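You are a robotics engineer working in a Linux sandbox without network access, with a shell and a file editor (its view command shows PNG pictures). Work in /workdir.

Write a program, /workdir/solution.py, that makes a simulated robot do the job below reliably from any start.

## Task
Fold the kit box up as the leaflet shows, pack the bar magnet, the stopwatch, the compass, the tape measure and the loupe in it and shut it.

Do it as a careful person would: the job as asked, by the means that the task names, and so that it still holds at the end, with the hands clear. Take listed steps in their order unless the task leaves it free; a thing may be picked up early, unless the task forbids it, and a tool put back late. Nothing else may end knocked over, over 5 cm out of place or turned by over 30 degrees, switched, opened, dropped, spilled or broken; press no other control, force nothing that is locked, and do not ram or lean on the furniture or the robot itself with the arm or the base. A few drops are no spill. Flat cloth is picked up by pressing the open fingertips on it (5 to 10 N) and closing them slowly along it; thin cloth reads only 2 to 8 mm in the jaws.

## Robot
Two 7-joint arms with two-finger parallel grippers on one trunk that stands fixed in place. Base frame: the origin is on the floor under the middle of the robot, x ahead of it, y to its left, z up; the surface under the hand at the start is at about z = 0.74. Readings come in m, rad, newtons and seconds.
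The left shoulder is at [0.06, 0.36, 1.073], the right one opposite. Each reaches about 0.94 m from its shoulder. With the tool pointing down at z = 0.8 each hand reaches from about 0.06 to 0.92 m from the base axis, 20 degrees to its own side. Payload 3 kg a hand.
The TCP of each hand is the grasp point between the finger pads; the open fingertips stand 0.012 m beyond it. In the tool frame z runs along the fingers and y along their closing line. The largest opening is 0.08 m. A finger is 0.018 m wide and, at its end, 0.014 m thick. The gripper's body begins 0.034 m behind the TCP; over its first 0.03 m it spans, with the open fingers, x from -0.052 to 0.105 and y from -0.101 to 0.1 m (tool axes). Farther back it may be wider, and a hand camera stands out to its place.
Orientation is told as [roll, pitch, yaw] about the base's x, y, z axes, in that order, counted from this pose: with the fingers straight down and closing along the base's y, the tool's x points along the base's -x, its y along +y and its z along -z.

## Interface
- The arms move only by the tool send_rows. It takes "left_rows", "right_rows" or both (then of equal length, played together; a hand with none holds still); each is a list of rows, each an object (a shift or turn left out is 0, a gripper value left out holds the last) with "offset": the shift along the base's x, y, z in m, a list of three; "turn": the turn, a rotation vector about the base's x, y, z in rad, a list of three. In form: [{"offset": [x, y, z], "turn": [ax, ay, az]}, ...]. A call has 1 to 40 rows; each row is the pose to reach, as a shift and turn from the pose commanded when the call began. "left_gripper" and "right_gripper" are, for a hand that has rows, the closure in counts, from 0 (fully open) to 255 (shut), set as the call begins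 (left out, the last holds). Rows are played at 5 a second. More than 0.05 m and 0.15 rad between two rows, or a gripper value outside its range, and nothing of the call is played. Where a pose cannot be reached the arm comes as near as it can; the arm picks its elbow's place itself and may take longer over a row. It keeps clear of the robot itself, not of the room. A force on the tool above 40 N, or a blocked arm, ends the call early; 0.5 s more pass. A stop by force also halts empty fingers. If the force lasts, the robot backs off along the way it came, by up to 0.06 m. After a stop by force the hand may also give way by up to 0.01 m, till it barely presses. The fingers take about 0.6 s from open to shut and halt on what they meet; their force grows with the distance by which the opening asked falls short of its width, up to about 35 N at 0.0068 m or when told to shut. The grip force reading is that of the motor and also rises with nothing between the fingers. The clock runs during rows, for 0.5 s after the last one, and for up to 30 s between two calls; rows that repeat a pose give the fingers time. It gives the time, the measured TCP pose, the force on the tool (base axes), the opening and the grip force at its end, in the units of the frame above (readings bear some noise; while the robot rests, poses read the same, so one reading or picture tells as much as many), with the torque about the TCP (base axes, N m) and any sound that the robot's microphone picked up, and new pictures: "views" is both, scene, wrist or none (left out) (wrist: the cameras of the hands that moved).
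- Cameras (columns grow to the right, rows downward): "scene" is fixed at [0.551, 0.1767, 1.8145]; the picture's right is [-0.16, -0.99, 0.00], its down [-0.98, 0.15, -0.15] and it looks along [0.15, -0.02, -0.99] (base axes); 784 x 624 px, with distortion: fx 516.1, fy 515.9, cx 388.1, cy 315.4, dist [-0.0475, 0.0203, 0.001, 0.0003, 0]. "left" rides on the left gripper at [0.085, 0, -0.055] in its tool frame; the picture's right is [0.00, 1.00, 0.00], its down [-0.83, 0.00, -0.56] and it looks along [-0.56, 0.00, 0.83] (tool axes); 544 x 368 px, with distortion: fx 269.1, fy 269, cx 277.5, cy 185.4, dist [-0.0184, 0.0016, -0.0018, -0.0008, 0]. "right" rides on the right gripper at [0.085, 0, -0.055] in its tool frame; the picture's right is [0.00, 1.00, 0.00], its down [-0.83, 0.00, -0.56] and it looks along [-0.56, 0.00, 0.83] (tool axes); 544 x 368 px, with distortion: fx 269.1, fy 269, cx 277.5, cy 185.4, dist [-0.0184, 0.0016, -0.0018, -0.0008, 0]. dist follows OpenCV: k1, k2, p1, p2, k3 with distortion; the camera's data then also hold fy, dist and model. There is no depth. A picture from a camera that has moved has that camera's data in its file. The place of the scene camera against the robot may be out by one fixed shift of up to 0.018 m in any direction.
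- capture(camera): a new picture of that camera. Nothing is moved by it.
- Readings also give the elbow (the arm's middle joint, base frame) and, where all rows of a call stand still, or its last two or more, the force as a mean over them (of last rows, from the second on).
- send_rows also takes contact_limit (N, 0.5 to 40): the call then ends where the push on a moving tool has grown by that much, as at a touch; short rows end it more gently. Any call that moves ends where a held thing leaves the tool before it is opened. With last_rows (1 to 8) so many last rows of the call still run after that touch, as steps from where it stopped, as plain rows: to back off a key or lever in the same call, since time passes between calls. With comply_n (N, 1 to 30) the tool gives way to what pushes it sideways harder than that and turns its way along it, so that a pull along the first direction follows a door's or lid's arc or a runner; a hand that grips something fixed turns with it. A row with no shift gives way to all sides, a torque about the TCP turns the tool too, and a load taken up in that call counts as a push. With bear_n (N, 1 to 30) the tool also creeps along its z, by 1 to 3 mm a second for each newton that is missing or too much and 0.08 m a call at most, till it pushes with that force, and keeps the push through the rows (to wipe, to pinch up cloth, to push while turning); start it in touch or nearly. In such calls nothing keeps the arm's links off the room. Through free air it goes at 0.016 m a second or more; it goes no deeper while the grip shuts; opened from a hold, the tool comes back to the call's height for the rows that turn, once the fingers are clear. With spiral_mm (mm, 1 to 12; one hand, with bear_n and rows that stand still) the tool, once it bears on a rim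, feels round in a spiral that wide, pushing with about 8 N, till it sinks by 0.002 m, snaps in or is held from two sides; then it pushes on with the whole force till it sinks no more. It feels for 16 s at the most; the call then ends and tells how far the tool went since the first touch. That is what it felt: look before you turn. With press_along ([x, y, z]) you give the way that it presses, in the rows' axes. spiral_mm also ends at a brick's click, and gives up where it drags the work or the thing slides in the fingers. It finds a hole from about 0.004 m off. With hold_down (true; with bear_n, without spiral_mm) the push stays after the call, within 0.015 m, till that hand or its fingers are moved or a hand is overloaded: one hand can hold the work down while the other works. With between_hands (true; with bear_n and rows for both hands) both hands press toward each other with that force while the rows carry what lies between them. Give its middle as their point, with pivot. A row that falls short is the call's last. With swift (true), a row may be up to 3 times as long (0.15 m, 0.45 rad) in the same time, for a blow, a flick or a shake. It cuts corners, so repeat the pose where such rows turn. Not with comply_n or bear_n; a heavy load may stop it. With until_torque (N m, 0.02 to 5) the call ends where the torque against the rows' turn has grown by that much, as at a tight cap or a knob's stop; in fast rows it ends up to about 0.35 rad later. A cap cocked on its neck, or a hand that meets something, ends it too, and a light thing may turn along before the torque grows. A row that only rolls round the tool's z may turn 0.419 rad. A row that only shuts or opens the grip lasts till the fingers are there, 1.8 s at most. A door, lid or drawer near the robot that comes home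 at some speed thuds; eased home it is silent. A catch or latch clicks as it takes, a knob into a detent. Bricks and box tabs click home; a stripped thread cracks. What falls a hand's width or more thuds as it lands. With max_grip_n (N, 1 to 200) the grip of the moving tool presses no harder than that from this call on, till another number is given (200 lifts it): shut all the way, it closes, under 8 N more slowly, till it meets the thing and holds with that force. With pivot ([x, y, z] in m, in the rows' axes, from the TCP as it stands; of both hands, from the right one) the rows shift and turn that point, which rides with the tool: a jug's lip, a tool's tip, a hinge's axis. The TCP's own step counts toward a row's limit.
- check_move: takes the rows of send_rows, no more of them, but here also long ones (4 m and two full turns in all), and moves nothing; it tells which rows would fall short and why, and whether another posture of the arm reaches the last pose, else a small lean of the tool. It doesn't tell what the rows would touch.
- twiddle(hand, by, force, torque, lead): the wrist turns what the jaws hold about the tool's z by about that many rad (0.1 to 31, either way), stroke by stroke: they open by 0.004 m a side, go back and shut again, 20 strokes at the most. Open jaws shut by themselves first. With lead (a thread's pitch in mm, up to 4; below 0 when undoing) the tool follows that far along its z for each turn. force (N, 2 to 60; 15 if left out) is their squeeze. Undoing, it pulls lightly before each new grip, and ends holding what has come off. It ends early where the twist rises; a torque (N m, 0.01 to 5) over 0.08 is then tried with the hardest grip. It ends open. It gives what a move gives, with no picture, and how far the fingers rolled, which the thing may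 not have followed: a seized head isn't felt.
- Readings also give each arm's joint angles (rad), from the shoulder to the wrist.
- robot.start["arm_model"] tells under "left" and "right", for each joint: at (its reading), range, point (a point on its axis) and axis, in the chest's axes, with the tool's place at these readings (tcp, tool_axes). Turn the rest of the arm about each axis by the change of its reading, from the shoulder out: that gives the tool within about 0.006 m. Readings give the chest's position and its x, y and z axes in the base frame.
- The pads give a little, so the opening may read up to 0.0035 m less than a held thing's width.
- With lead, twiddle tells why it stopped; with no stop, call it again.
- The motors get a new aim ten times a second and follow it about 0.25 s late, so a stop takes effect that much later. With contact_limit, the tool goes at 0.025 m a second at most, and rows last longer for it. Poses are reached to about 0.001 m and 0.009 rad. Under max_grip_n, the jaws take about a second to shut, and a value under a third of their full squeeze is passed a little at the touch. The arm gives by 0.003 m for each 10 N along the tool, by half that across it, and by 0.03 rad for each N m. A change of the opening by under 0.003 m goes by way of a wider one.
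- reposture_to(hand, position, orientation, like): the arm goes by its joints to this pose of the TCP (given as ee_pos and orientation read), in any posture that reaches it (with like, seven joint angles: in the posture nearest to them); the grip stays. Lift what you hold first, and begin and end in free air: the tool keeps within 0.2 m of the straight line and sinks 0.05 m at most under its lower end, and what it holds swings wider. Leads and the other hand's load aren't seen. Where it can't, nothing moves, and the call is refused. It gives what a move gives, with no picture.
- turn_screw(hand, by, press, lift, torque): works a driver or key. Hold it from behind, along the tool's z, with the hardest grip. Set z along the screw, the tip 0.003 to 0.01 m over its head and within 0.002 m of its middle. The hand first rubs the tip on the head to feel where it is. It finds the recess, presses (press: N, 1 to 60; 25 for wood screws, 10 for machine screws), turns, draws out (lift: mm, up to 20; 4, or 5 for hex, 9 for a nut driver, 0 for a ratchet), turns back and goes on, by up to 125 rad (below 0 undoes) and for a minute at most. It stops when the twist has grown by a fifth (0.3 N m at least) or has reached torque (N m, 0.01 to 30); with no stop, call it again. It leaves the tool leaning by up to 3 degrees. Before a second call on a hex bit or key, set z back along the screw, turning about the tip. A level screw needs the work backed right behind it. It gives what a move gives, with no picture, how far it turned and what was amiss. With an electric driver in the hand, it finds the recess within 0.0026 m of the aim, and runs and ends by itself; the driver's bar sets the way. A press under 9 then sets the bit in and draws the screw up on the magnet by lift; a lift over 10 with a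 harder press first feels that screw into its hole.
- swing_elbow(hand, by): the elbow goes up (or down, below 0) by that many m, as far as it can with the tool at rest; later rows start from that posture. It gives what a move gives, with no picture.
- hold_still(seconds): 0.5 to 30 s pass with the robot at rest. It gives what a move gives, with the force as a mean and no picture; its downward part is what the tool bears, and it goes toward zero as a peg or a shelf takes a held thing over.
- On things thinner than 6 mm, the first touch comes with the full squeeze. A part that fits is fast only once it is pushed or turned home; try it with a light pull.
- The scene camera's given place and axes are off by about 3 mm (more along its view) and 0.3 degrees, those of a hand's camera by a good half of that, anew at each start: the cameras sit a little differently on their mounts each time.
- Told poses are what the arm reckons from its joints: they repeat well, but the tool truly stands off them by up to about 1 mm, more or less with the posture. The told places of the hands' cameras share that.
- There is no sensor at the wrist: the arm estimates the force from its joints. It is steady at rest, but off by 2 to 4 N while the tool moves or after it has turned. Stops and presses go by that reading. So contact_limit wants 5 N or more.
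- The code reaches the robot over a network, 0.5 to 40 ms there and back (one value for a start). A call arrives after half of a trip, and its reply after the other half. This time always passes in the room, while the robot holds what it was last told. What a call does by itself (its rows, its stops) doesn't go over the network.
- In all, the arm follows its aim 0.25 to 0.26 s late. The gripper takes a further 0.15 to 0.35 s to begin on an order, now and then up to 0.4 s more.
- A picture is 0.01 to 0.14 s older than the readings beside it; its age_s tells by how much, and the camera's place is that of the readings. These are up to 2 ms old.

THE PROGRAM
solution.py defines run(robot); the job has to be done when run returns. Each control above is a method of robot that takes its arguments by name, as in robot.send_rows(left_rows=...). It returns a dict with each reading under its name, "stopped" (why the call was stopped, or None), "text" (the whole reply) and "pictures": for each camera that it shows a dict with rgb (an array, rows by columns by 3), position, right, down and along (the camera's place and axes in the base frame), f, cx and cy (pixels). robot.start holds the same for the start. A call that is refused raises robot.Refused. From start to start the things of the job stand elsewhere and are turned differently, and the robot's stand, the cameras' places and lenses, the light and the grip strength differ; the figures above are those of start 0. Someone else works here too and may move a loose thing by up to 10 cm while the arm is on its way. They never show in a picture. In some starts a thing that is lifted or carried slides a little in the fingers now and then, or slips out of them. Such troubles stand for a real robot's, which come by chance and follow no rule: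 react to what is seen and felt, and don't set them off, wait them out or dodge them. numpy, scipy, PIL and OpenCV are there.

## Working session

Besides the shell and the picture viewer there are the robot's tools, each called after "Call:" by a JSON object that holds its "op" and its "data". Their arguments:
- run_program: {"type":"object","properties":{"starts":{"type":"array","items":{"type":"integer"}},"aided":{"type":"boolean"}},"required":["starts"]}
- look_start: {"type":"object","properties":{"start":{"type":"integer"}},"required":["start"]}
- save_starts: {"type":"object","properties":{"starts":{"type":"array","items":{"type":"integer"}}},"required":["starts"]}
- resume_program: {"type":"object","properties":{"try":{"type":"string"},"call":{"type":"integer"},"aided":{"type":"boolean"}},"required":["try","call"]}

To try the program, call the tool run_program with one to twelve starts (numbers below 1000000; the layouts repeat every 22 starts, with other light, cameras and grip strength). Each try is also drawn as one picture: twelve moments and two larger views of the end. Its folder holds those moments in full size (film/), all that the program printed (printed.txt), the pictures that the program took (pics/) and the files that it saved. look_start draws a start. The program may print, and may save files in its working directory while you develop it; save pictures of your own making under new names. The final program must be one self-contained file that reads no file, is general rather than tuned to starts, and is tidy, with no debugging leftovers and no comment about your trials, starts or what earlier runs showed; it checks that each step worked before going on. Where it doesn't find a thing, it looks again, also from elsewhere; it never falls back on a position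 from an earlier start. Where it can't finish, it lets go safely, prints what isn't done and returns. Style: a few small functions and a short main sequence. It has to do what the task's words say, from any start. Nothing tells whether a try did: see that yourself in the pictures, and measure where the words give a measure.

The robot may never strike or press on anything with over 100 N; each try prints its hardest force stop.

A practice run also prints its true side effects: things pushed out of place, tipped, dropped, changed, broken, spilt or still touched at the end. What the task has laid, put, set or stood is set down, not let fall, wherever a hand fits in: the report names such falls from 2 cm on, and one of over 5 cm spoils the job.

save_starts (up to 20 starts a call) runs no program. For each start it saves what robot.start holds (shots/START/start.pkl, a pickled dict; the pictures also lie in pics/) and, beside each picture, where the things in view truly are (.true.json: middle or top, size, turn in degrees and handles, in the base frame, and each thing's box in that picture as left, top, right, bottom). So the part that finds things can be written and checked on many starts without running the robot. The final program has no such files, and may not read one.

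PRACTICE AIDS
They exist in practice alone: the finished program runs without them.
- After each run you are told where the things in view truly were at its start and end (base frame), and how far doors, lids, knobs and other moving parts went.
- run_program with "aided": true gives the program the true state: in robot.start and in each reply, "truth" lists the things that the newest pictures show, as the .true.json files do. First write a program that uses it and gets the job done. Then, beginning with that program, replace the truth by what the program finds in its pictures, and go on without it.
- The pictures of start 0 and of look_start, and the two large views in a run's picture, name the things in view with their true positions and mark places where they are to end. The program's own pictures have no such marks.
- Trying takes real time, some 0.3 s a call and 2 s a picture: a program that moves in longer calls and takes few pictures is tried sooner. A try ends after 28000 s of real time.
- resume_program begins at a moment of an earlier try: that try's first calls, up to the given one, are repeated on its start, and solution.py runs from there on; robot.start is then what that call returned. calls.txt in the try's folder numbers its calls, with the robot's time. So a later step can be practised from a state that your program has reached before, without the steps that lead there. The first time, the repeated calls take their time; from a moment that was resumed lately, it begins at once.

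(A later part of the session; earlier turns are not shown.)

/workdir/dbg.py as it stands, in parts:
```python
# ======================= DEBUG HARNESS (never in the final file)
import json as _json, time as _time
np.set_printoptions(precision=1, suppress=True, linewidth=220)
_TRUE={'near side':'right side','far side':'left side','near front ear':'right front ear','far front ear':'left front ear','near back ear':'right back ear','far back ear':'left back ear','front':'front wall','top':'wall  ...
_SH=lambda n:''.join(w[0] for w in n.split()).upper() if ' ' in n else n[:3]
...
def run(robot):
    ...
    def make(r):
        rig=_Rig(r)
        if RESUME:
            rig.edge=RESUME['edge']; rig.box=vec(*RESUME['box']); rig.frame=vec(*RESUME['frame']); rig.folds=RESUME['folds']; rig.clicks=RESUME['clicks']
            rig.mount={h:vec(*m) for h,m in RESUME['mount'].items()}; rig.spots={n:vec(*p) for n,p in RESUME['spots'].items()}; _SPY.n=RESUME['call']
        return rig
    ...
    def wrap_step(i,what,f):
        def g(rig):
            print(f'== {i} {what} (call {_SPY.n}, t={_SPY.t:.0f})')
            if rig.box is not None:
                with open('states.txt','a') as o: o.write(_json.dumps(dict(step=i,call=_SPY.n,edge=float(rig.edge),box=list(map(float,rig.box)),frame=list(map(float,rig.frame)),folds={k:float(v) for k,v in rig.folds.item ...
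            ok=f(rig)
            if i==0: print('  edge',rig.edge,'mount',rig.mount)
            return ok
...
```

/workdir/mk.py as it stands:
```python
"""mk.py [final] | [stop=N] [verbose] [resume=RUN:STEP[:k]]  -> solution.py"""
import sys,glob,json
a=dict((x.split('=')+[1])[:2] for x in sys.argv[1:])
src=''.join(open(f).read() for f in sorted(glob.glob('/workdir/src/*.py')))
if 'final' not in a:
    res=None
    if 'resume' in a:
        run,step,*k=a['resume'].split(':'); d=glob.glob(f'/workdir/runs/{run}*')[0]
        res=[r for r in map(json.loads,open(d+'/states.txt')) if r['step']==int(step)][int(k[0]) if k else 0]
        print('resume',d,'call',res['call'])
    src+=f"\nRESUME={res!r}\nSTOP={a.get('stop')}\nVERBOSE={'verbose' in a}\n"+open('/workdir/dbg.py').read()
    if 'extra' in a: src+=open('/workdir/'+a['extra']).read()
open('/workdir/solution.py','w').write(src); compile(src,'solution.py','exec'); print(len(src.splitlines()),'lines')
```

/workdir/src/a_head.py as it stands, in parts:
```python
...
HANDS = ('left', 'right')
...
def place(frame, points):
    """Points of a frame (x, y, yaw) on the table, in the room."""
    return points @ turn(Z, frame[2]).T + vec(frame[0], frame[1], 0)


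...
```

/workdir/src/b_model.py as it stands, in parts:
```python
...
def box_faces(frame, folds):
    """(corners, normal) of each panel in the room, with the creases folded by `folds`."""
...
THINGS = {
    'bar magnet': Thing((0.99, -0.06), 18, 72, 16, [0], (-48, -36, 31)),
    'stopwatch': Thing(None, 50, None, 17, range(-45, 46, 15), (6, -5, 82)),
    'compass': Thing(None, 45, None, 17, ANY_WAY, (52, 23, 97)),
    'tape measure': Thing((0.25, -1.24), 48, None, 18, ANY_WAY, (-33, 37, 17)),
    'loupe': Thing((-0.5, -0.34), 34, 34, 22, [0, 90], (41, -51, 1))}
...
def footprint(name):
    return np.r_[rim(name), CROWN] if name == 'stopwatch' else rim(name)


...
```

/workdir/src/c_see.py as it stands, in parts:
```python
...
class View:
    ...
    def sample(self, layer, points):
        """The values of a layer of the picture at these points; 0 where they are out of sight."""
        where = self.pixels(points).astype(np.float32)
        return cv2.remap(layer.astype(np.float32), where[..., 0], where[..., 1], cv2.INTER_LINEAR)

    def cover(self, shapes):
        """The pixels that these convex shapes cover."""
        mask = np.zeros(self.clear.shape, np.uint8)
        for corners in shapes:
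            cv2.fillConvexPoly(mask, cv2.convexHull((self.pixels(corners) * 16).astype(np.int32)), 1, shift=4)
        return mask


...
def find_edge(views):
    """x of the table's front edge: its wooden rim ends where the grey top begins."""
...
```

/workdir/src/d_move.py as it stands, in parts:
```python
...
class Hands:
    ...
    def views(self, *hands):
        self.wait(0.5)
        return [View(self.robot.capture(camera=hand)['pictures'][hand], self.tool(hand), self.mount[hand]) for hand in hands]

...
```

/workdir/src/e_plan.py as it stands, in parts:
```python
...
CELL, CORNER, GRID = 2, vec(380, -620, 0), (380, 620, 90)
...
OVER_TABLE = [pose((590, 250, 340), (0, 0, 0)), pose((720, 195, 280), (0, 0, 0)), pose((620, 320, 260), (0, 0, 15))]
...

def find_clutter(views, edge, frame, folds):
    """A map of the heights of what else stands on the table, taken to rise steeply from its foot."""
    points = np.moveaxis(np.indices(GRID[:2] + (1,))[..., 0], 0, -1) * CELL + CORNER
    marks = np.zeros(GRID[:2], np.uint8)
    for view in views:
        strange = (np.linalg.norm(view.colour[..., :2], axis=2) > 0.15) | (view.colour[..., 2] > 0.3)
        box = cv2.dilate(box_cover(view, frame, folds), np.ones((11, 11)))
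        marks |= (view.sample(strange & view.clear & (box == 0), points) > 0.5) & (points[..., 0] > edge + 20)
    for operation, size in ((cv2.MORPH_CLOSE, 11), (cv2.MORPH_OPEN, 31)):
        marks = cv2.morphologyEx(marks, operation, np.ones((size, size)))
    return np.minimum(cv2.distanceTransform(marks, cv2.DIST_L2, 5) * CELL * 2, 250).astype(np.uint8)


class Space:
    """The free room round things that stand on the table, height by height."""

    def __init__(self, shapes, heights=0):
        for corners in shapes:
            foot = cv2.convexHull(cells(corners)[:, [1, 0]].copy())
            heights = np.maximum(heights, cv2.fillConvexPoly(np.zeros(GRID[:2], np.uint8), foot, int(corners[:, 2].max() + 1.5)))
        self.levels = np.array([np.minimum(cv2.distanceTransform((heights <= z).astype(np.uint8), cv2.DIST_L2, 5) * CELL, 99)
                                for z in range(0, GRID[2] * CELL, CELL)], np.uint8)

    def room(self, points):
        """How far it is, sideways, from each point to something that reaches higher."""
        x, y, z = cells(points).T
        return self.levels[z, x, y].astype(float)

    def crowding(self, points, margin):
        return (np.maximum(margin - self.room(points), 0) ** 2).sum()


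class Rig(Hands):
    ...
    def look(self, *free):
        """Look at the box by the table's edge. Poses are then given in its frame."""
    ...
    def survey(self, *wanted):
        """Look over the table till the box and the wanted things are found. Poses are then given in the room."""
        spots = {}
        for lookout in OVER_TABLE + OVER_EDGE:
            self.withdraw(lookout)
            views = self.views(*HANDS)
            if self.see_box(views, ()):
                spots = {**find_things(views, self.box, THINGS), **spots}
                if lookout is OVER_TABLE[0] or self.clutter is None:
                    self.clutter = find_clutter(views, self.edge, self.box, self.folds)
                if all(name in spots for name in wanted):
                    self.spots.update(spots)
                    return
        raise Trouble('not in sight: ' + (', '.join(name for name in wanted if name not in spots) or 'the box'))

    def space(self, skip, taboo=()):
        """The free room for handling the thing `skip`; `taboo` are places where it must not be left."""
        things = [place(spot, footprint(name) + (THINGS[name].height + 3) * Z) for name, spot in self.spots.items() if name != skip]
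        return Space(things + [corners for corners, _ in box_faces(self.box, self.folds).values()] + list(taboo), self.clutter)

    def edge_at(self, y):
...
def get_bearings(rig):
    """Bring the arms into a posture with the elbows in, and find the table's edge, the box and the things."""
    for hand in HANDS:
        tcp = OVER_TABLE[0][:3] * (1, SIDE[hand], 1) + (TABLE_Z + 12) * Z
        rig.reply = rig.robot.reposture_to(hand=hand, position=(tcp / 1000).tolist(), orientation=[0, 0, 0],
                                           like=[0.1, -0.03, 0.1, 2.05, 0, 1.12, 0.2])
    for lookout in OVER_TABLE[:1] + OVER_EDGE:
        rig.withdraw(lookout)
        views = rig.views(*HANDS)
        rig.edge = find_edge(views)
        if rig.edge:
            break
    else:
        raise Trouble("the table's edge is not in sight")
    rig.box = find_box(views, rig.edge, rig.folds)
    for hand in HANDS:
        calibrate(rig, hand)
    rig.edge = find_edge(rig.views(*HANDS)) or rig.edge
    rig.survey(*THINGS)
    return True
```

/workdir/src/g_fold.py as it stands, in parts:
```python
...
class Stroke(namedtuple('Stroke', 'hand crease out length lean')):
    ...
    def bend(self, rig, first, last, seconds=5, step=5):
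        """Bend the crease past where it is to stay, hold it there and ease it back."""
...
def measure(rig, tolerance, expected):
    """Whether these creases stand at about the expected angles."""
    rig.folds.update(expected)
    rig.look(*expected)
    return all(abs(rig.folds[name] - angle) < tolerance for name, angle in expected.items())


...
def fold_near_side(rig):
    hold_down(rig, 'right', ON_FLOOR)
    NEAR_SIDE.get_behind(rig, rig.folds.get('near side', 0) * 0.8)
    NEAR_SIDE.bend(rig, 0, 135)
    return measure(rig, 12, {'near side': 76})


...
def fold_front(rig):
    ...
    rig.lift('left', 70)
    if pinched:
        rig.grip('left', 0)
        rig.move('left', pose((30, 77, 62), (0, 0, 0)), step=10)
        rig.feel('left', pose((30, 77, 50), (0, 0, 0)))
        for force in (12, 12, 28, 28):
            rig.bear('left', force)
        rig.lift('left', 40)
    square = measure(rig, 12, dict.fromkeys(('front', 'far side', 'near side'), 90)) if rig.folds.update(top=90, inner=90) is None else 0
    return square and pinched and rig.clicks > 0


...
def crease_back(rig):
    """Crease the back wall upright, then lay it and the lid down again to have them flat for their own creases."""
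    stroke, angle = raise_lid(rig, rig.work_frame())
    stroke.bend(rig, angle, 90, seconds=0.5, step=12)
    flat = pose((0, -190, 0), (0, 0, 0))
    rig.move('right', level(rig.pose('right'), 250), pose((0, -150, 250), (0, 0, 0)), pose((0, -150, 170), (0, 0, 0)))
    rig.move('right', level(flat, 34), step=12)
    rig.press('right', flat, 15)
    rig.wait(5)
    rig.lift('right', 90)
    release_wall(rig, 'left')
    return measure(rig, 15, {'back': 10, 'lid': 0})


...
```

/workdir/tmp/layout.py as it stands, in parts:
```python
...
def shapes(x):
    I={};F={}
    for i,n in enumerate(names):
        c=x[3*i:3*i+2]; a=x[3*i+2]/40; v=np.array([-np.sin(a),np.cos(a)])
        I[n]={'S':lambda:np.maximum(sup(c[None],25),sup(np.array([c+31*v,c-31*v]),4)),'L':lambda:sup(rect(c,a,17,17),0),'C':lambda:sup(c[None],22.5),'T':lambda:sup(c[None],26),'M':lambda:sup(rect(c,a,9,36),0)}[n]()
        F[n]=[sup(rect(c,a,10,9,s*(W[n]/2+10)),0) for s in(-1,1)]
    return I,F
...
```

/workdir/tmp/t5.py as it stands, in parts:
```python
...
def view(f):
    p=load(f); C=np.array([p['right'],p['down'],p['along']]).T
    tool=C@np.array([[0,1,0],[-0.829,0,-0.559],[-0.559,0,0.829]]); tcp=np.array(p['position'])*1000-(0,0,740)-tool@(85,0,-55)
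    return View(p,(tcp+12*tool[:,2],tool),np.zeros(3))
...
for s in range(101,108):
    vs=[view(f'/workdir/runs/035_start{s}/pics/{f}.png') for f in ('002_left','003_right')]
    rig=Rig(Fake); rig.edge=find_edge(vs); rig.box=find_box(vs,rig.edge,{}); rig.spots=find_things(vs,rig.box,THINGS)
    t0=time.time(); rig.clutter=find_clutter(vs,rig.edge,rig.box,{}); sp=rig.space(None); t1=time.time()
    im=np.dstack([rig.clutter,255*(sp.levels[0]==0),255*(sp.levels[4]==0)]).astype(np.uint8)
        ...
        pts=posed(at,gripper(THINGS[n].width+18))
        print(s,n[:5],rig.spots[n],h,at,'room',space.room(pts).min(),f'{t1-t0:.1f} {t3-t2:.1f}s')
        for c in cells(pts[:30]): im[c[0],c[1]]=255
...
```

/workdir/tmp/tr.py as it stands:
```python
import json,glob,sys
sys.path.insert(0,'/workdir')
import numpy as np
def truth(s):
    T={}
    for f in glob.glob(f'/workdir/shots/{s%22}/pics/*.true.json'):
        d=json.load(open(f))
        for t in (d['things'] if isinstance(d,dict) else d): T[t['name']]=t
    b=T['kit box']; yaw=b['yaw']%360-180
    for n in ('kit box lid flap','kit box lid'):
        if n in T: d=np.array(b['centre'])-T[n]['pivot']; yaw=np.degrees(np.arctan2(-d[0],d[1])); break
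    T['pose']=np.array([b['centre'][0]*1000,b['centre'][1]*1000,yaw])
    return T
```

View /workdir/tmp/s.png

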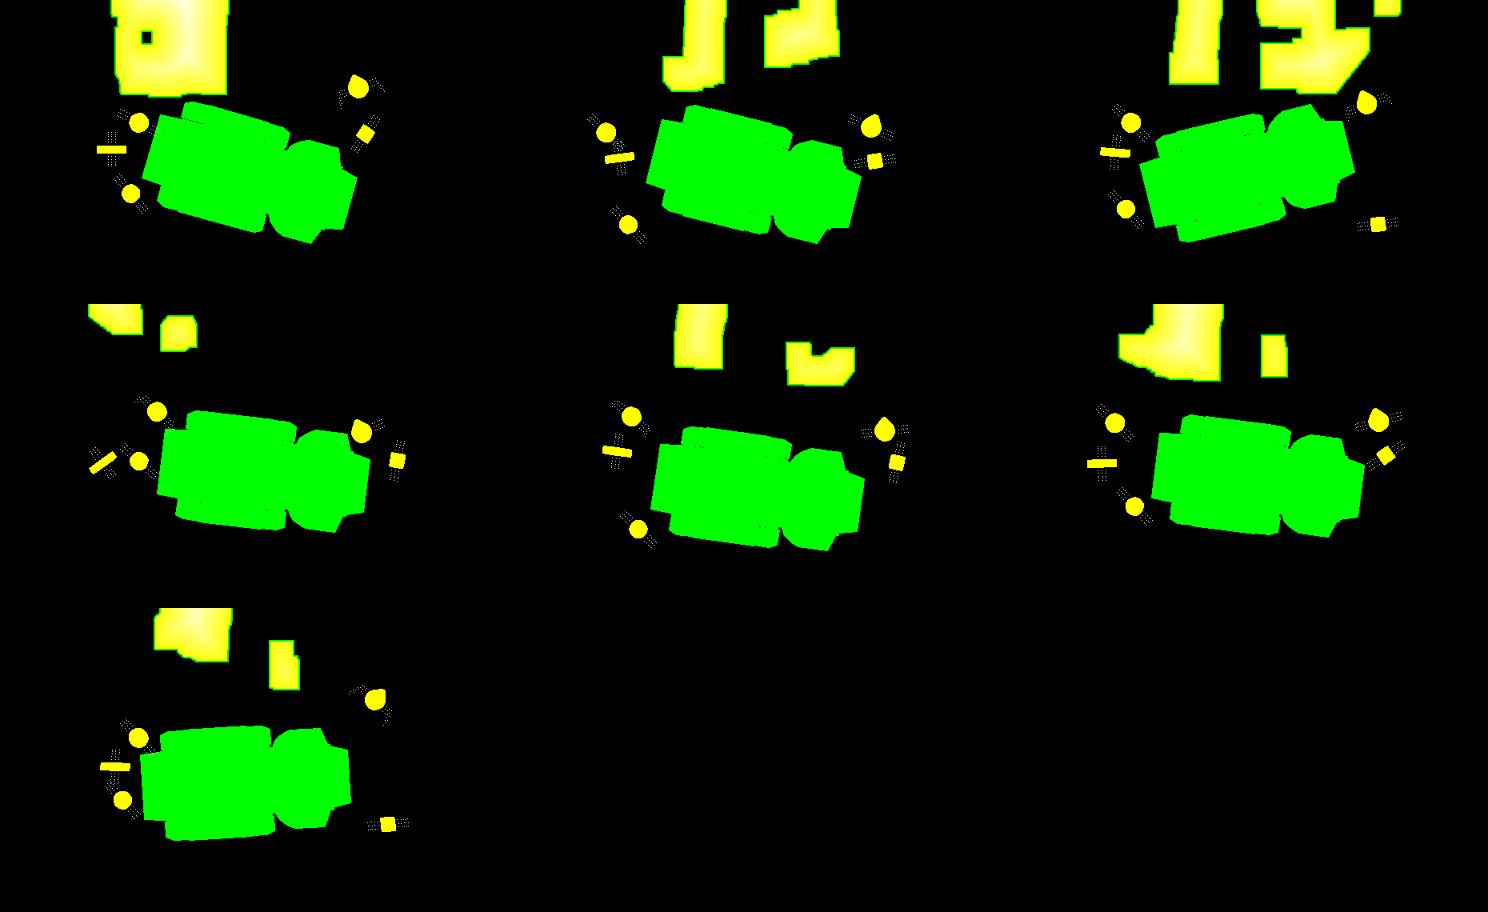

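```bash
cd /workdir/tmp && cat > t6.py <<'E'
exec(open('t5.py').read().split('ims=[]')[0])
ims=[]
for s in (102,104,107):
    row=[]
    for f in ('002_left','003_right'):
        v=view(f'/workdir/runs/035_start{s}/pics/{f}.png')
        L=cv2.GaussianBlur(v.colour[...,2],(0,0),1); g=np.hypot(cv2.Sobel(L,cv2.CV_32F,1,0),cv2.Sobel(L,cv2.CV_32F,0,1))/8
        a=np.dstack([np.linalg.norm(v.colour[...,:2],axis=2)>0.15,v.colour[...,2]>0.3,g>0.025])*255*v.clear[...,None]
        b=np.repeat(np.clip(128+v.colour[...,2:]*200,0,255),3,2)
        row+=[a[150:].astype(np.uint8),b[150:].astype(np.uint8)]
    ims+=[np.hstack(row[:2]),np.hstack(row[2:])]
cv2.imwrite('s.png',np.vstack(ims))
E
python3 t6.py
```

```text
(no output)
```

View /workdir/tmp/s.png

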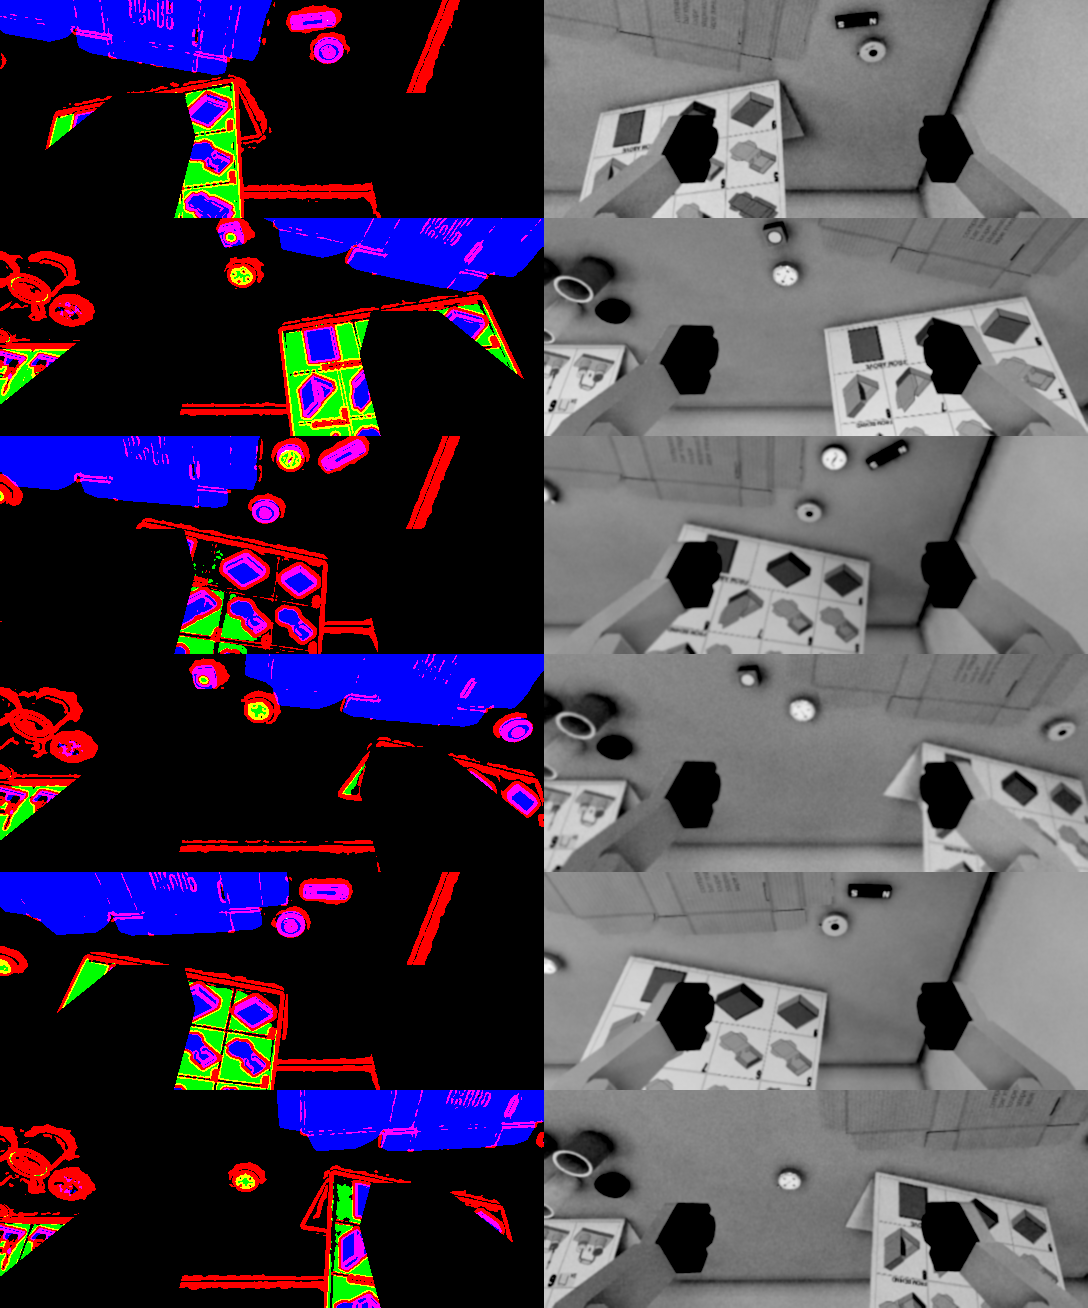

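```bash
cd /workdir && python3 - <<'E'
s=open('src/e_plan.py').read()
i=s.index('def find_clutter'); j=s.index('class Space')
s=s[:i]+'''def find_clutter(views, edge, shapes):
    """A map of the heights of what else stands about: it is taken to rise steeply behind any line that `shapes` don't explain."""
    points = np.moveaxis(np.indices(GRID[:2] + (1,))[..., 0], 0, -1) * CELL + CORNER
    marks = np.zeros(GRID[:2], np.uint8)
    for view in views:
        lines = np.hypot(*np.gradient(cv2.GaussianBlur(view.colour[..., 2], (0, 0), 1))) > 0.025
        lines &= view.clear & (cv2.dilate(view.cover(shapes), np.ones((21, 21))) == 0)
        _, labels, stats, _ = cv2.connectedComponentsWithStats(lines.astype(np.uint8))
        marks |= (view.sample(lines & (stats[labels, -1] > 80), points) > 0.5) & (points[..., 0] > edge + 25)
    behind = np.maximum.accumulate(cv2.morphologyEx(marks, cv2.MORPH_CLOSE, np.ones((21, 41))), axis=0)
    return np.minimum(2 * CELL * behind.cumsum(axis=0), 250).astype(np.uint8)


'''+s[j:]
s=s.replace("np.minimum(cv2.distanceTransform((heights <= z).astype(np.uint8), cv2.DIST_L2, 5) * CELL, 99)","CELL * np.minimum(cv2.distanceTransform((heights <= z).astype(np.uint8), cv2.DIST_L2, 5), 50)")
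s=s.replace("""                if lookout is OVER_TABLE[0] or self.clutter is None:
                    self.clutter = find_clutter(views, self.edge, self.box, self.folds)
""","")
s=s.replace("""    def space(self, skip, taboo=()):
        \"\"\"The free room for handling the thing `skip`; `taboo` are places where it must not be left.\"\"\"
        things = [place(spot, footprint(name) + (THINGS[name].height + 3) * Z) for name, spot in self.spots.items() if name != skip]
        return Space(things + [corners for corners, _ in box_faces(self.box, self.folds).values()] + list(taboo), self.clutter)
""","""    def shapes(self, skip=None):
        things = [place(spot, np.r_[footprint(name), footprint(name) + (THINGS[name].height + 3) * Z])
                  for name, spot in self.spots.items() if name != skip]
        return things + [corners for corners, _ in box_faces(self.box, self.folds).values()]

    def space(self, name, taboo=()):
        \"\"\"The free room for handling a thing; `taboo` are places where it must not be left.\"\"\"
        return Space(self.shapes(skip=name) + list(taboo), self.clutter)
""")
s=s.replace("""    rig.edge = find_edge(rig.views(*HANDS)) or rig.edge
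    rig.survey(*THINGS)
""","""    views = rig.views(*HANDS)
    rig.edge = find_edge(views) or rig.edge
    rig.survey(*THINGS)
    rig.clutter = find_clutter(views, rig.edge, rig.shapes())
""")
open('src/e_plan.py','w').write(s)
s=open('tmp/t5.py').read().replace("find_clutter(vs,rig.edge,rig.box,{})","find_clutter(vs,rig.edge,rig.shapes())").replace("print(s,n[:5]","if n[0] in 'st': print(s,n[:5]")
open('tmp/t5.py','w').write(s)
s=open('dbg.py').read()
s=s.replace("_SPY.n=RESUME['call']","_SPY.n=RESUME['call']; rig.clutter=np.frombuffer(_zlib.decompress(bytes.fromhex(RESUME['clutter'])),np.uint8).reshape(GRID[:2]) if RESUME['clutter'] else None")
s=s.replace("clicks=rig.clicks,","clicks=rig.clicks,clutter=_zlib.compress(rig.clutter.tobytes(),9).hex() if rig.clutter is not None else None,").replace("import json as _json,","import zlib as _zlib, json as _json,")
open('dbg.py','w').write(s)
E
cd tmp && python3 t5.py
```

```text
101 stopw [ 919.  -277.2  111. ] right [ 919.  -277.2   14.6   -8.    -4.1  -26.7] room 0.0 0.2 0.1s
101 tape  [832.  271.6  32. ] left [832.  271.6   6.4   2.    0.3  -9. ] room 18.0 0.2 0.1s
102 stopw [ 820.7 -318.6  426. ] right [ 820.7 -318.6    5.   -24.     0.     0. ] room 39.0 0.2 0.1s
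102 tape  [807.4 343.1  16. ] left [807.4 343.1   5.  -44.    0.    0. ] room 14.0 0.2 0.1s
103 stopw [ 879.1 -318.1  111. ] right [ 879.1 -318.1    7.8   20.1    6.4  -16.9] room 38.0 0.1 0.1s
103 tape  [832.1 271.7   0. ] left [832.1 271.7   5.  -45.    0.    0. ] room 40.0 0.1 0.1s
104 stopw [ 817.7 -285.1  114. ] right [ 817.7 -285.1    5.    24.     0.     0. ] room 65.0 0.2 0.1s
104 tape  [869.7 226.1  16. ] left [869.7 226.1   7.8 -42.6 -12.4 -13.2] room 51.0 0.2 0.1s
105 stopw [ 821.2 -353.3   96. ] right [ 821.2 -353.3    5.     6.     0.     0. ] room 55.0 0.2 0.1s
105 tape  [857.2 279.8   4. ] left [857.2 279.8   6.4 -40.6  -5.9  -6.8] room 54.0 0.2 0.1s
106 stopw [ 844.9 -347.6  105. ] right [ 844.9 -347.6    5.    15.     0.     0. ] room 64.0 0.2 0.1s
106 tape  [841.7 311.5 -15. ] left [841.7 311.5   5.  -45.    0.    0. ] room 44.0 0.2 0.1s
107 stopw [ 908.9 -318.6  408. ] right [ 908.9 -318.6    9.1  -24.4  -11.9  -24.4] room 0.0 0.2 0.1s
107 tape  [814.3 273.   12. ] left [814.3 273.    5.  -48.    0.    0. ] room 49.0 0.2 0.1s
```

View /workdir/tmp/s.png

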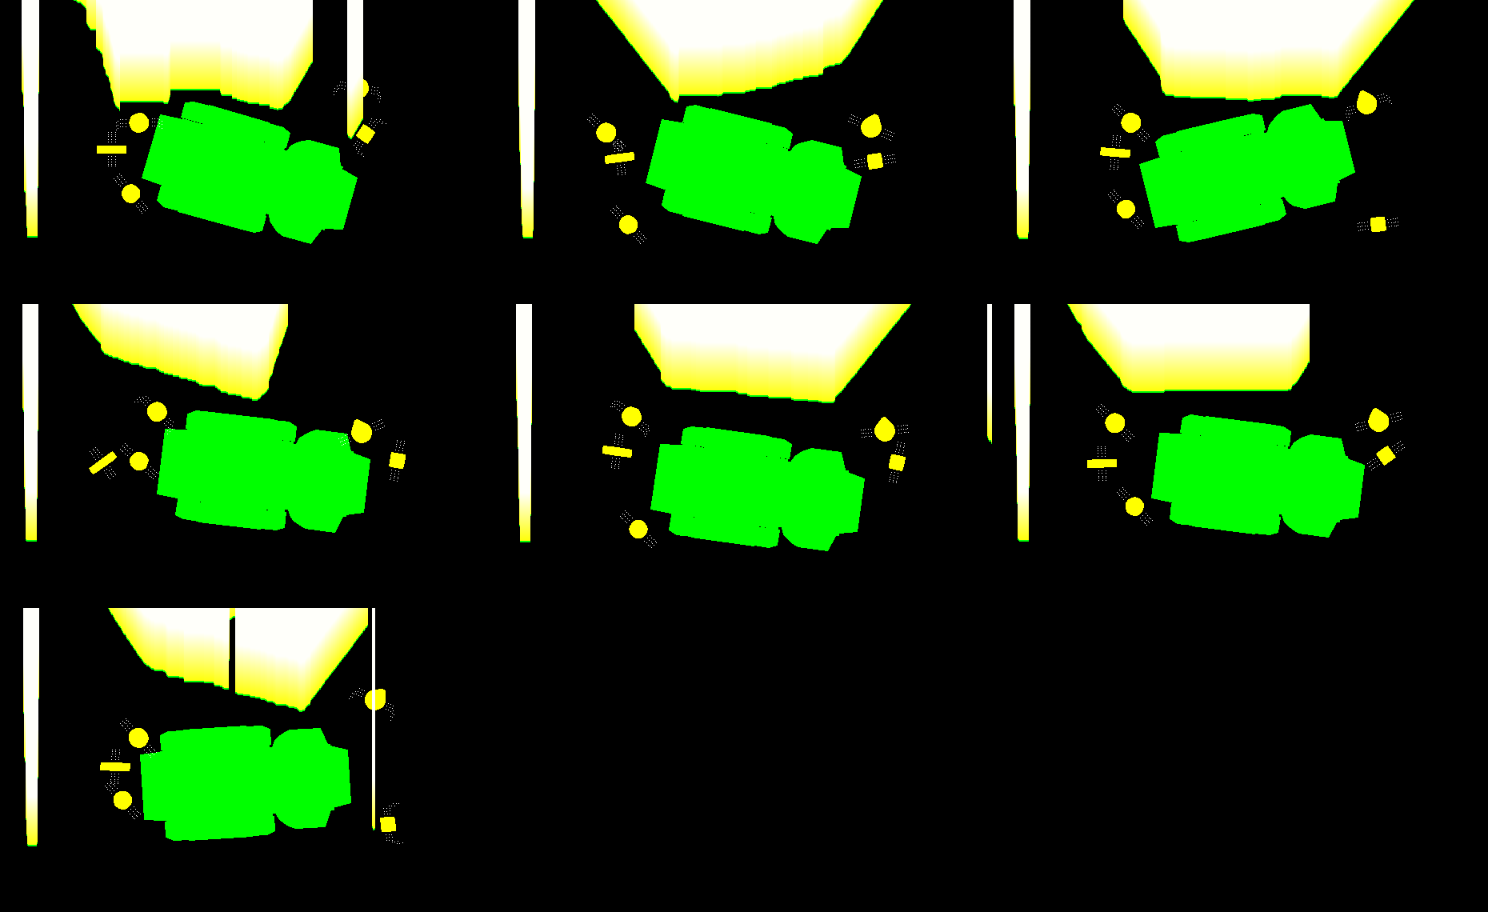

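```bash
cd /workdir && python3 - <<'E'
s=open('src/e_plan.py').read()
s=s.replace("        marks |= (view.sample(lines & (stats[labels, -1] > 80), points) > 0.5)","        long = stats[:, 2:4].max(axis=1) > 70\n        marks |= (view.sample(lines & long[labels], points) > 0.5)")
s=s.replace("lines &= view.clear & (cv2.dilate(view.cover(shapes), np.ones((21, 21))) == 0)","lines &= (cv2.dilate(view.cover(shapes), np.ones((21, 21))) | cv2.dilate(np.uint8(~view.clear), np.ones((7, 7)))) == 0")
open('src/e_plan.py','w').write(s)
E
cd tmp && python3 t5.py | awk '{print $1,$2,$(NF-2)}' | tr '\n' ';'; cd ..; python3 mk.py stop=8
```

```text
101 stopw 21.0;101 tape 16.0;102 stopw 39.0;102 tape 14.0;103 stopw 38.0;103 tape 40.0;104 stopw 65.0;104 tape 51.0;105 stopw 55.0;105 tape 54.0;106 stopw 64.0;106 tape 44.0;107 stopw 25.0;107 tape 49.0;1157 lines
```

Call:
{"op": "run_program", "data": {"starts": [109], "aided": true}}

```text
start 109: the program ran to its end; ended at 372 s after 183 calls; force stops 0; side effects: none; picture: runs/036_start109/film.png
truly, at the start (base frame, m): kit box middle [0.716, 0.028, 0.741], turned -177.0 degrees; bar magnet middle [0.724, 0.341, 0.748], turned -102.0 degrees; kit box inside top [0.716, 0.026, 0.743], turned -177.0 degrees; stopwatch middle [0.928, -0.306, 0.748], turned -134.0 degrees; compass middle [0.584, 0.251, 0.748], turned -62.0 degrees; tape measure middle [0.836, 0.289, 0.749], turned -85.0 degrees; loupe middle [0.619, -0.338, 0.751], turned -105.0 degrees; kit box right front ear middle [0.598, 0.129, 0.741], turned to -0.0 degrees (shut 90.0, open 0.0); kit box inner wall middle [0.707, 0.192, 0.741], turned to -0.0 degrees (shut 90.0, open 0.0); kit box wall top middle [0.709, 0.164, 0.741], turned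 to -0.0 degrees (shut 90.0, open 0.0); kit box front wall middle [0.71, 0.135, 0.741], turned to -0.0 degrees (shut 90.0, open 0.0); kit box right lid wing middle [0.625, -0.19, 0.741], turned to 0.0 degrees (shut 90.0, open 0.0); kit box right side middle [0.604, 0.022, 0.741], turned to 0.0 degrees (shut 90.0, open 0.0); kit box right back ear middle [0.609, -0.085, 0.741], turned to 0.0 degrees (shut 90.0, open 0.0); kit box left front ear middle [0.822, 0.141, 0.741], turned to -0.0 degrees (shut 90.0, open 0.0); kit box lid middle [0.726, -0.181, 0.741], turned to 0.0 degrees (shut 90.0, open 0.0)
truly, at the end (base frame, m): kit box middle [0.569, 0.042, 0.742], turned 180.0 degrees; bar magnet middle [0.724, 0.341, 0.748], turned -102.0 degrees; kit box inside top [0.569, 0.04, 0.743], turned 180.0 degrees; stopwatch middle [0.928, -0.306, 0.748], turned -134.0 degrees; compass middle [0.589, 0.28, 0.748], turned -62.0 degrees; tape measure middle [0.836, 0.289, 0.749], turned -85.0 degrees; loupe middle [0.619, -0.338, 0.751], turned -105.0 degrees; kit box left front ear middle [0.634, 0.12, 0.774], turned to 90.6 degrees (shut 90.0, open 0.0); kit box right front ear middle [0.502, 0.119, 0.775], turned to 91.9 degrees (shut 90.0, open 0.0); kit box inner wall middle [0.569, 0.207, 0.741], turned to 0.2 degrees (shut 90.0, open 0.0); kit box wall top middle [0.569, 0.178, 0.742], turned to -0.2 degrees (shut 90.0, open 0.0); kit box front wall middle [0.569, 0.149, 0.742], turned to -0.0 degrees (shut 90.0, open 0.0); kit box lid middle [0.568, -0.167, 0.741], turned to 0.0 degrees (shut 90.0, open 0.0); kit box left lid wing middle [0.67, -0.171, 0.742], turned to 0.2 degrees (shut 90.0, open 0.0); kit box lid flap middle [0.568, -0.265, 0.742], turned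 to 0.0 degrees (shut 90.0, open 0.0); kit box left side middle [0.662, 0.042, 0.766], turned to 74.6 degrees (shut 90.0, open 0.0)
truly, parts that move: kit box right front ear turns from 90 (shut) to 0 (open) degrees: -0 at the start, -0 to 157.6 on the way, 91.9 at the end; kit box inner wall turns from 90 (shut) to 0 (open) degrees: -0 at the start, -0 to 0.3 on the way, 0.2 at the end; kit box wall top turns from 90 (shut) to 0 (open) degrees: -0 at the start, -0.3 to -0 on the way, -0.2 at the end; kit box front wall turns from 90 (shut) to 0 (open) degrees: -0 at the start, -0 to -0 on the way, -0 at the end; kit box right lid wing turns from 90 (shut) to 0 (open) degrees: 0 at the start, 0 to 0.2 on the way, 0.2 at the end; kit box right side turns from 90 (shut) to 0 (open) degrees: 0 at the start, 0 to 126.7 on the way, 71.2 at the end; kit box right back ear turns from 90 (shut) to 0 (open) degrees: 0 at the start, 0 to 157.7 on the way, 92.2 at the end; kit box left front ear turns from 90 (shut) to 0 (open) degrees: -0 at the start, -0 to 160.9 on the way, 90.6 at the end
== 0 find the box and the things (call 0, t=0)
  see 29 fit 0.98 box [716.   30.    2.7] err [ 0.   2.  -0.3] tilt 0  | true 
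  things 29 bar (725,344) e1,3 stop(929,-301) e1,5 comp(585,252) e1,1 tape(840,291) e4,2 loup(619,-336) e0,2
  edge 519.0 mount {'left': array([ 1.4,  2.3, -0. ]), 'right': array([-0.5, -0.9, -0. ])}
== 1 clear a place for the folding (call 29, t=38)
  see 33 fit 0.98 box [716.   29.5   2.7] err [ 0.   1.5 -0.3] tilt 0  | true 
  things 33 bar (725,343) e1,2 stop(927,-303) e-1,3 comp(584,252) e0,1 tape(840,291) e4,2 loup(619,-336) e0,2
  things 37 comp(585,252) e1,1
  carry 40 compass left [584.9 252.1   5.4 -39.1   0.    0. ] gap 43.4 -> [589.  280.    5.9 -39.1   0.    0. ] box [-115.1  256.2]
== 1 clear a place for the folding (call 45, t=60)
  see 49 fit 0.98 box [716.5  30.    2.5] err [ 0.5  2.  -0.5] tilt 0  | true 
  things 49 bar (725,344) e1,3 stop(927,-302) e-1,4 comp(589,281) e-0,1 tape(838,291) e2,2 loup(619,-336) e0,2
== 2 slide the blank to the table's edge (call 49, t=64)
  see 53 fit 0.99 box [716.   29.    2.5] err [ 0.   1.  -0.5] tilt 0  | true 
== 2 slide the blank to the table's edge (call 59, t=83)
  see 63 fit 0.98 box [567.   41.5   0.4] err [0.  1.5 0.4] tilt 0  | true 
== 2 slide the blank to the table's edge (call 69, t=96)
  see 73 fit 0.98 box [563.   41.   -0.1] err [ 0.   2.  -0.1] tilt 0  | true 
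== 3 fold the far side up (call 73, t=100)
  see 101 fit 0.99 box [564.   42.    0.8] err [ 0.   2.  -0.2] tilt 0 FS=75 | true 
== 4 fold the near side up (call 101, t=168)
  see 115 fit 0.97 box [569.   43.5   0.2] err [0.  2.5 0.2] tilt 0 NS=73 | true 
== 5 fold the front ears in (call 115, t=205)
  see 141 fit 0.96 box [570.   44.    0.3] err [0.  2.  0.3] tilt 0 NFE=90 FFE=90 | true NFE=92 FFE=91
== 6 fold the back ears in (call 141, t=271)
  see 167 fit 0.92 box [569.   44.   -0.3] err [ 0.   2.  -0.3] tilt 0 NBE=143 FBE=85 | true FS=75 NFE=92 FFE=91
== 6 fold the back ears in (call 167, t=340)
  see 175 fit 0.92 box [569.   44.   -0.1] err [ 0.   2.  -0.1] tilt 0 NBE=143 FBE=86 | true FS=75 NFE=92 FFE=91
== 6 fold the back ears in (call 175, t=356)
  see 183 fit 0.92 box [569.   44.   -0.1] err [ 0.   2.  -0.1] tilt 0 NBE=142 FBE=84 | true FS=75 NFE=92 FFE=91
Could not fold the back ears in: it did not work in 3 tries.
Not done: fold the back ears in; fold the front wall over the ears
END t 372.2
```

```bash
cd /workdir && python3 - <<'E'
s=open('src/g_fold.py').read()
s=s.replace('''    """Whether these creases stand at about the expected angles."""
    rig.folds.update(expected)
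    rig.look(*expected)
    return all(abs(rig.folds[name] - angle) < tolerance for name, angle in expected.items())
''','''    """Whether these creases are folded about as far as expected."""
    rig.folds.update(expected)
    rig.look(*expected)
    rig.folds.update({name: min(rig.folds[name], angle + 3) for name, angle in expected.items()})
    return all(rig.folds[name] > angle - tolerance for name, angle in expected.items())
''')
s=s.replace("""    return measure(rig, 15, {'back': 10, 'lid': 0})""","""    rig.folds.update(back=10)
    rig.look('back', 'lid')
    return rig.folds['back'] < 25""")
s=s.replace("NEAR_SIDE.bend(rig, 0, 135)","NEAR_SIDE.bend(rig, 0, 140)")
s=s.replace("""    square = measure(rig, 12, dict.fromkeys(('front', 'far side', 'near side'), 90)) if rig.folds.update(top=90, inner=90) is None else 0
    return square and pinched and rig.clicks > 0""","""    rig.folds.update(top=90, inner=90)
    return measure(rig, 12, dict.fromkeys(('front', 'far side', 'near side'), 89)) and pinched and rig.clicks > 0""")
open('src/g_fold.py','w').write(s)
import json
L=[json.loads(l) for l in open('runs/036_start109/states.txt')]
r=L[-1]; r=dict(r); r['step']=7; r['folds']['near back ear']=90
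open('runs/036_start109/states.txt','a').write(json.dumps(r)+'\n')
E
python3 mk.py resume=036:7 stop=12 verbose; sed -n 170,177p runs/036_start109/calls.txt
```

```text
resume /workdir/runs/036_start109 call 175
1160 lines
170 348.5 s send_rows
171 350.0 s send_rows
172 355.2 s send_rows
173 356.2 s hold_still
174 356.2 s capture
175 356.3 s capture
176 360.5 s send_rows
177 361.8 s send_rows
```

Call:
{"op": "resume_program", "data": {"try": "runs/036_start109", "call": 175, "aided": true}}

```text
start 109: the program ran to its end; ended at 607 s after 111 calls; force stops 1, the hardest at 40 N; side effects: kit box lid is still touched; picture: runs/037_start109/film.png
truly, at the start (base frame, m): kit box middle [0.716, 0.028, 0.741], turned -177.0 degrees; bar magnet middle [0.724, 0.341, 0.748], turned -102.0 degrees; kit box inside top [0.716, 0.026, 0.743], turned -177.0 degrees; stopwatch middle [0.928, -0.306, 0.748], turned -134.0 degrees; compass middle [0.584, 0.251, 0.748], turned -62.0 degrees; tape measure middle [0.836, 0.289, 0.749], turned -85.0 degrees; loupe middle [0.619, -0.338, 0.751], turned -105.0 degrees; kit box right front ear middle [0.598, 0.129, 0.741], turned to -0.0 degrees (shut 90.0, open 0.0); kit box inner wall middle [0.707, 0.192, 0.741], turned to -0.0 degrees (shut 90.0, open 0.0); kit box wall top middle [0.709, 0.164, 0.741], turned to -0.0 degrees (shut 90.0, open 0.0); kit box front wall middle [0.71, 0.135, 0.741], turned to -0.0 degrees (shut 90.0, open 0.0); kit box right lid wing middle [0.625, -0.19, 0.741], turned to 0.0 degrees (shut 90.0, open 0.0); kit box right side middle [0.604, 0.022, 0.741], turned to 0.0 degrees (shut 90.0, open 0.0); kit box right back ear middle [0.609, -0.085, 0.741], turned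 to 0.0 degrees (shut 90.0, open 0.0); kit box left front ear middle [0.822, 0.141, 0.741], turned to -0.0 degrees (shut 90.0, open 0.0); kit box lid middle [0.726, -0.181, 0.741], turned to 0.0 degrees (shut 90.0, open 0.0)
truly, at the end (base frame, m): kit box middle [0.552, 0.038, 0.745], turned 180.0 degrees; bar magnet middle [0.724, 0.341, 0.748], turned -102.0 degrees; kit box inside top [0.552, 0.036, 0.746], turned 180.0 degrees; stopwatch middle [0.928, -0.306, 0.748], turned -134.0 degrees; compass middle [0.589, 0.28, 0.748], turned -62.0 degrees; tape measure middle [0.836, 0.289, 0.749], turned -85.0 degrees; loupe middle [0.619, -0.338, 0.751], turned -105.0 degrees; kit box lid middle [0.552, -0.171, 0.742], turned to -0.6 degrees (shut 90.0, open 0.0); kit box back wall middle [0.552, -0.069, 0.742], turned to 2.8 degrees (shut 90.0, open 0.0); kit box left lid wing middle [0.635, -0.174, 0.761], turned to 86.4 degrees (shut 90.0, open 0.0); kit box left back ear middle [0.61, -0.042, 0.768], turned to 88.9 degrees (shut 90.0, open 0.0); kit box right lid wing middle [0.457, -0.174, 0.756], turned to 48.5 degrees (shut 90.0, open 0.0); kit box lid flap middle [0.551, -0.268, 0.742], turned to 1.2 degrees (shut 90.0, open 0.0); kit box right back ear middle [0.493, -0.04, 0.768], turned to 91.1 degrees (shut 90.0, open 0.0); kit box left side middle [0.639, 0.037, 0.77], turned to 89.0 degrees (shut 90.0, open 0.0); kit box right side middle [0.465, 0.037, 0.77], turned to 89.0 degrees (shut 90.0, open 0.0)
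truly, parts that move: kit box right front ear turns from 90 (shut) to 0 (open) degrees: -0 at the start, -0 to 157.6 on the way, 89.6 at the end; kit box inner wall turns from 90 (shut) to 0 (open) degrees: -0 at the start, -0 to 108.5 on the way, 92.4 at the end; kit box wall top turns from 90 (shut) to 0 (open) degrees: -0 at the start, -0.3 to 91.5 on the way, 86.8 at the end; kit box front wall turns from 90 (shut) to 0 (open) degrees: -0 at the start, -0 to 91.4 on the way, 89.4 at the end; kit box right lid wing turns from 90 (shut) to 0 (open) degrees: 0 at the start, 0 to 97.5 on the way, 48.5 at the end; kit box right side turns from 90 (shut) to 0 (open) degrees: 0 at the start, 0 to 126.7 on the way, 89 at the end; kit box right back ear turns from 90 (shut) to 0 (open) degrees: 0 at the start, 0 to 157.7 on the way, 91.1 at the end; kit box left front ear turns from 90 (shut) to 0 (open) degrees: -0 at the start, -0 to 160.9 on the way, 89.6 at the end
.5 -3.9] g80.0
     259 r [ 655.8 -207.2  128.6] F[ 1.8 -1.7  1.4] g79.5
     260 l [ 544.  -126.4  119.3] F[-1.3 -2.7 -4.3] g80.0
     261 l [ 542.1 -127.6   24.3] F[-1.3 -3.1 -3.9] g80.0
     262 l [ 543.2 -126.6   18.3] F[0.1 0.1 1.3] g80.0
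     263 l [ 543.2 -126.6   18. ] F[-2.9  2.7 11.1] g80.0
     264 l [ 540.  -126.8   21.7] F[-3.3  3.1 12. ] g79.8
     265 r [ 661.3 -211.4   66.4] F[ 1.2 -3.6  0.8] g79.5
     266 r [ 643.2 -211.    33.1] F[ 4.8 -2.8  5.7] g79.8
     267 l [ 543.3 -127.2   18.1] F[-8.1  8.1 21.9] g79.8
     268 r [ 584.7 -210.4   46.6] F[ 5.8 -2.5  4.1] g80.0
     270 r [ 638.7 -214.3   75.8] F[ 0.8 -2.2  1.6] g79.5
     271 r [ 639.7 -215.1  135.8] F[ 1.6 -3.   2. ] g79.5
     272 l [599.2 195.8 242.5] F[-0.9  2.   2.3] g80.0 | r [ 599.1 -194.6  254.5] F[ 0.7  0.1 -0.9] g79.5
  see 275 fit 0.87 box [563.   41.   -0.6] err [ 3.   2.  -0.6] tilt 0 FW=84 | true FS=89 NFE=90 FFE=90 fro=89 top=87 inn=92 FW=86 fla=1
== 10 fold the near wing and the flap in (call 275, t=579)
     276 r [ 654.9 -208.5  128.6] F[ 1.5 -3.   2.3] g79.5
     277 l [562.3 -12.1 168.7] F[-1.5  3.1  0.5] g80.0
     278 l [ 566.1 -127.1  121.1] F[-0.7  1.7  0.6] g49.9
     279 l [ 566.4 -128.1   22.7] F[-1.1  2.1  0.6] g49.9
     280 l [ 566.7 -128.5   18.6] F[ 0.4 -1.2  1.1] g49.9
     281 l [ 567.3 -128.9   18.3] F[-4.1  2.4 25.9] g49.9
     282 r [ 654.1 -208.6  130.2] F[ 0.9 -2.1  2.2] g79.5
     283 r [ 466.5 -207.2   42.7] F[ 1.6 -3.   4. ] g79.5
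     284 r [ 465.7 -206.9    7.7] F[ 2.4 -3.4  3. ] g79.5
   ! 285 send_rows ['right hand out of reach, approached as far as the arm can: row 25 (row 25: the arm would meet the other arm; short by 0.005 m and 0.0 rad)']
     285 r [ 516.6 -210.2   57.2] F[-3.2 -1.1  2.7] g80.0
a pose is out of reach
   ! 286 send_rows ['left hand out of reach, approached as far as the arm can: row 1 (row 1: the arm would meet the other arm; short by 0.029 m and 0.0 rad)', 'stopped in row 2 (left hand): the force on the tool passed its limit at 40 N (the readings are from after the stop); the commanded pose is now the measured one']
     286 l [ 572.  -128.8   19. ] F[-0.7 -0.3 -0.3] g75.5 | r [ 518.  -212.    84.8] F[ 2.1 -2.6  2.6] g79.5
Could not fold the near wing and the flap in: stopped in row 2 (left hand): the force on the tool passed its limit at 40 N (the readings are from after the stop); the commanded pose is now the measured one.
Not done: fold the near wing and the flap in; set the box wholly on the table
END t 607.0
```

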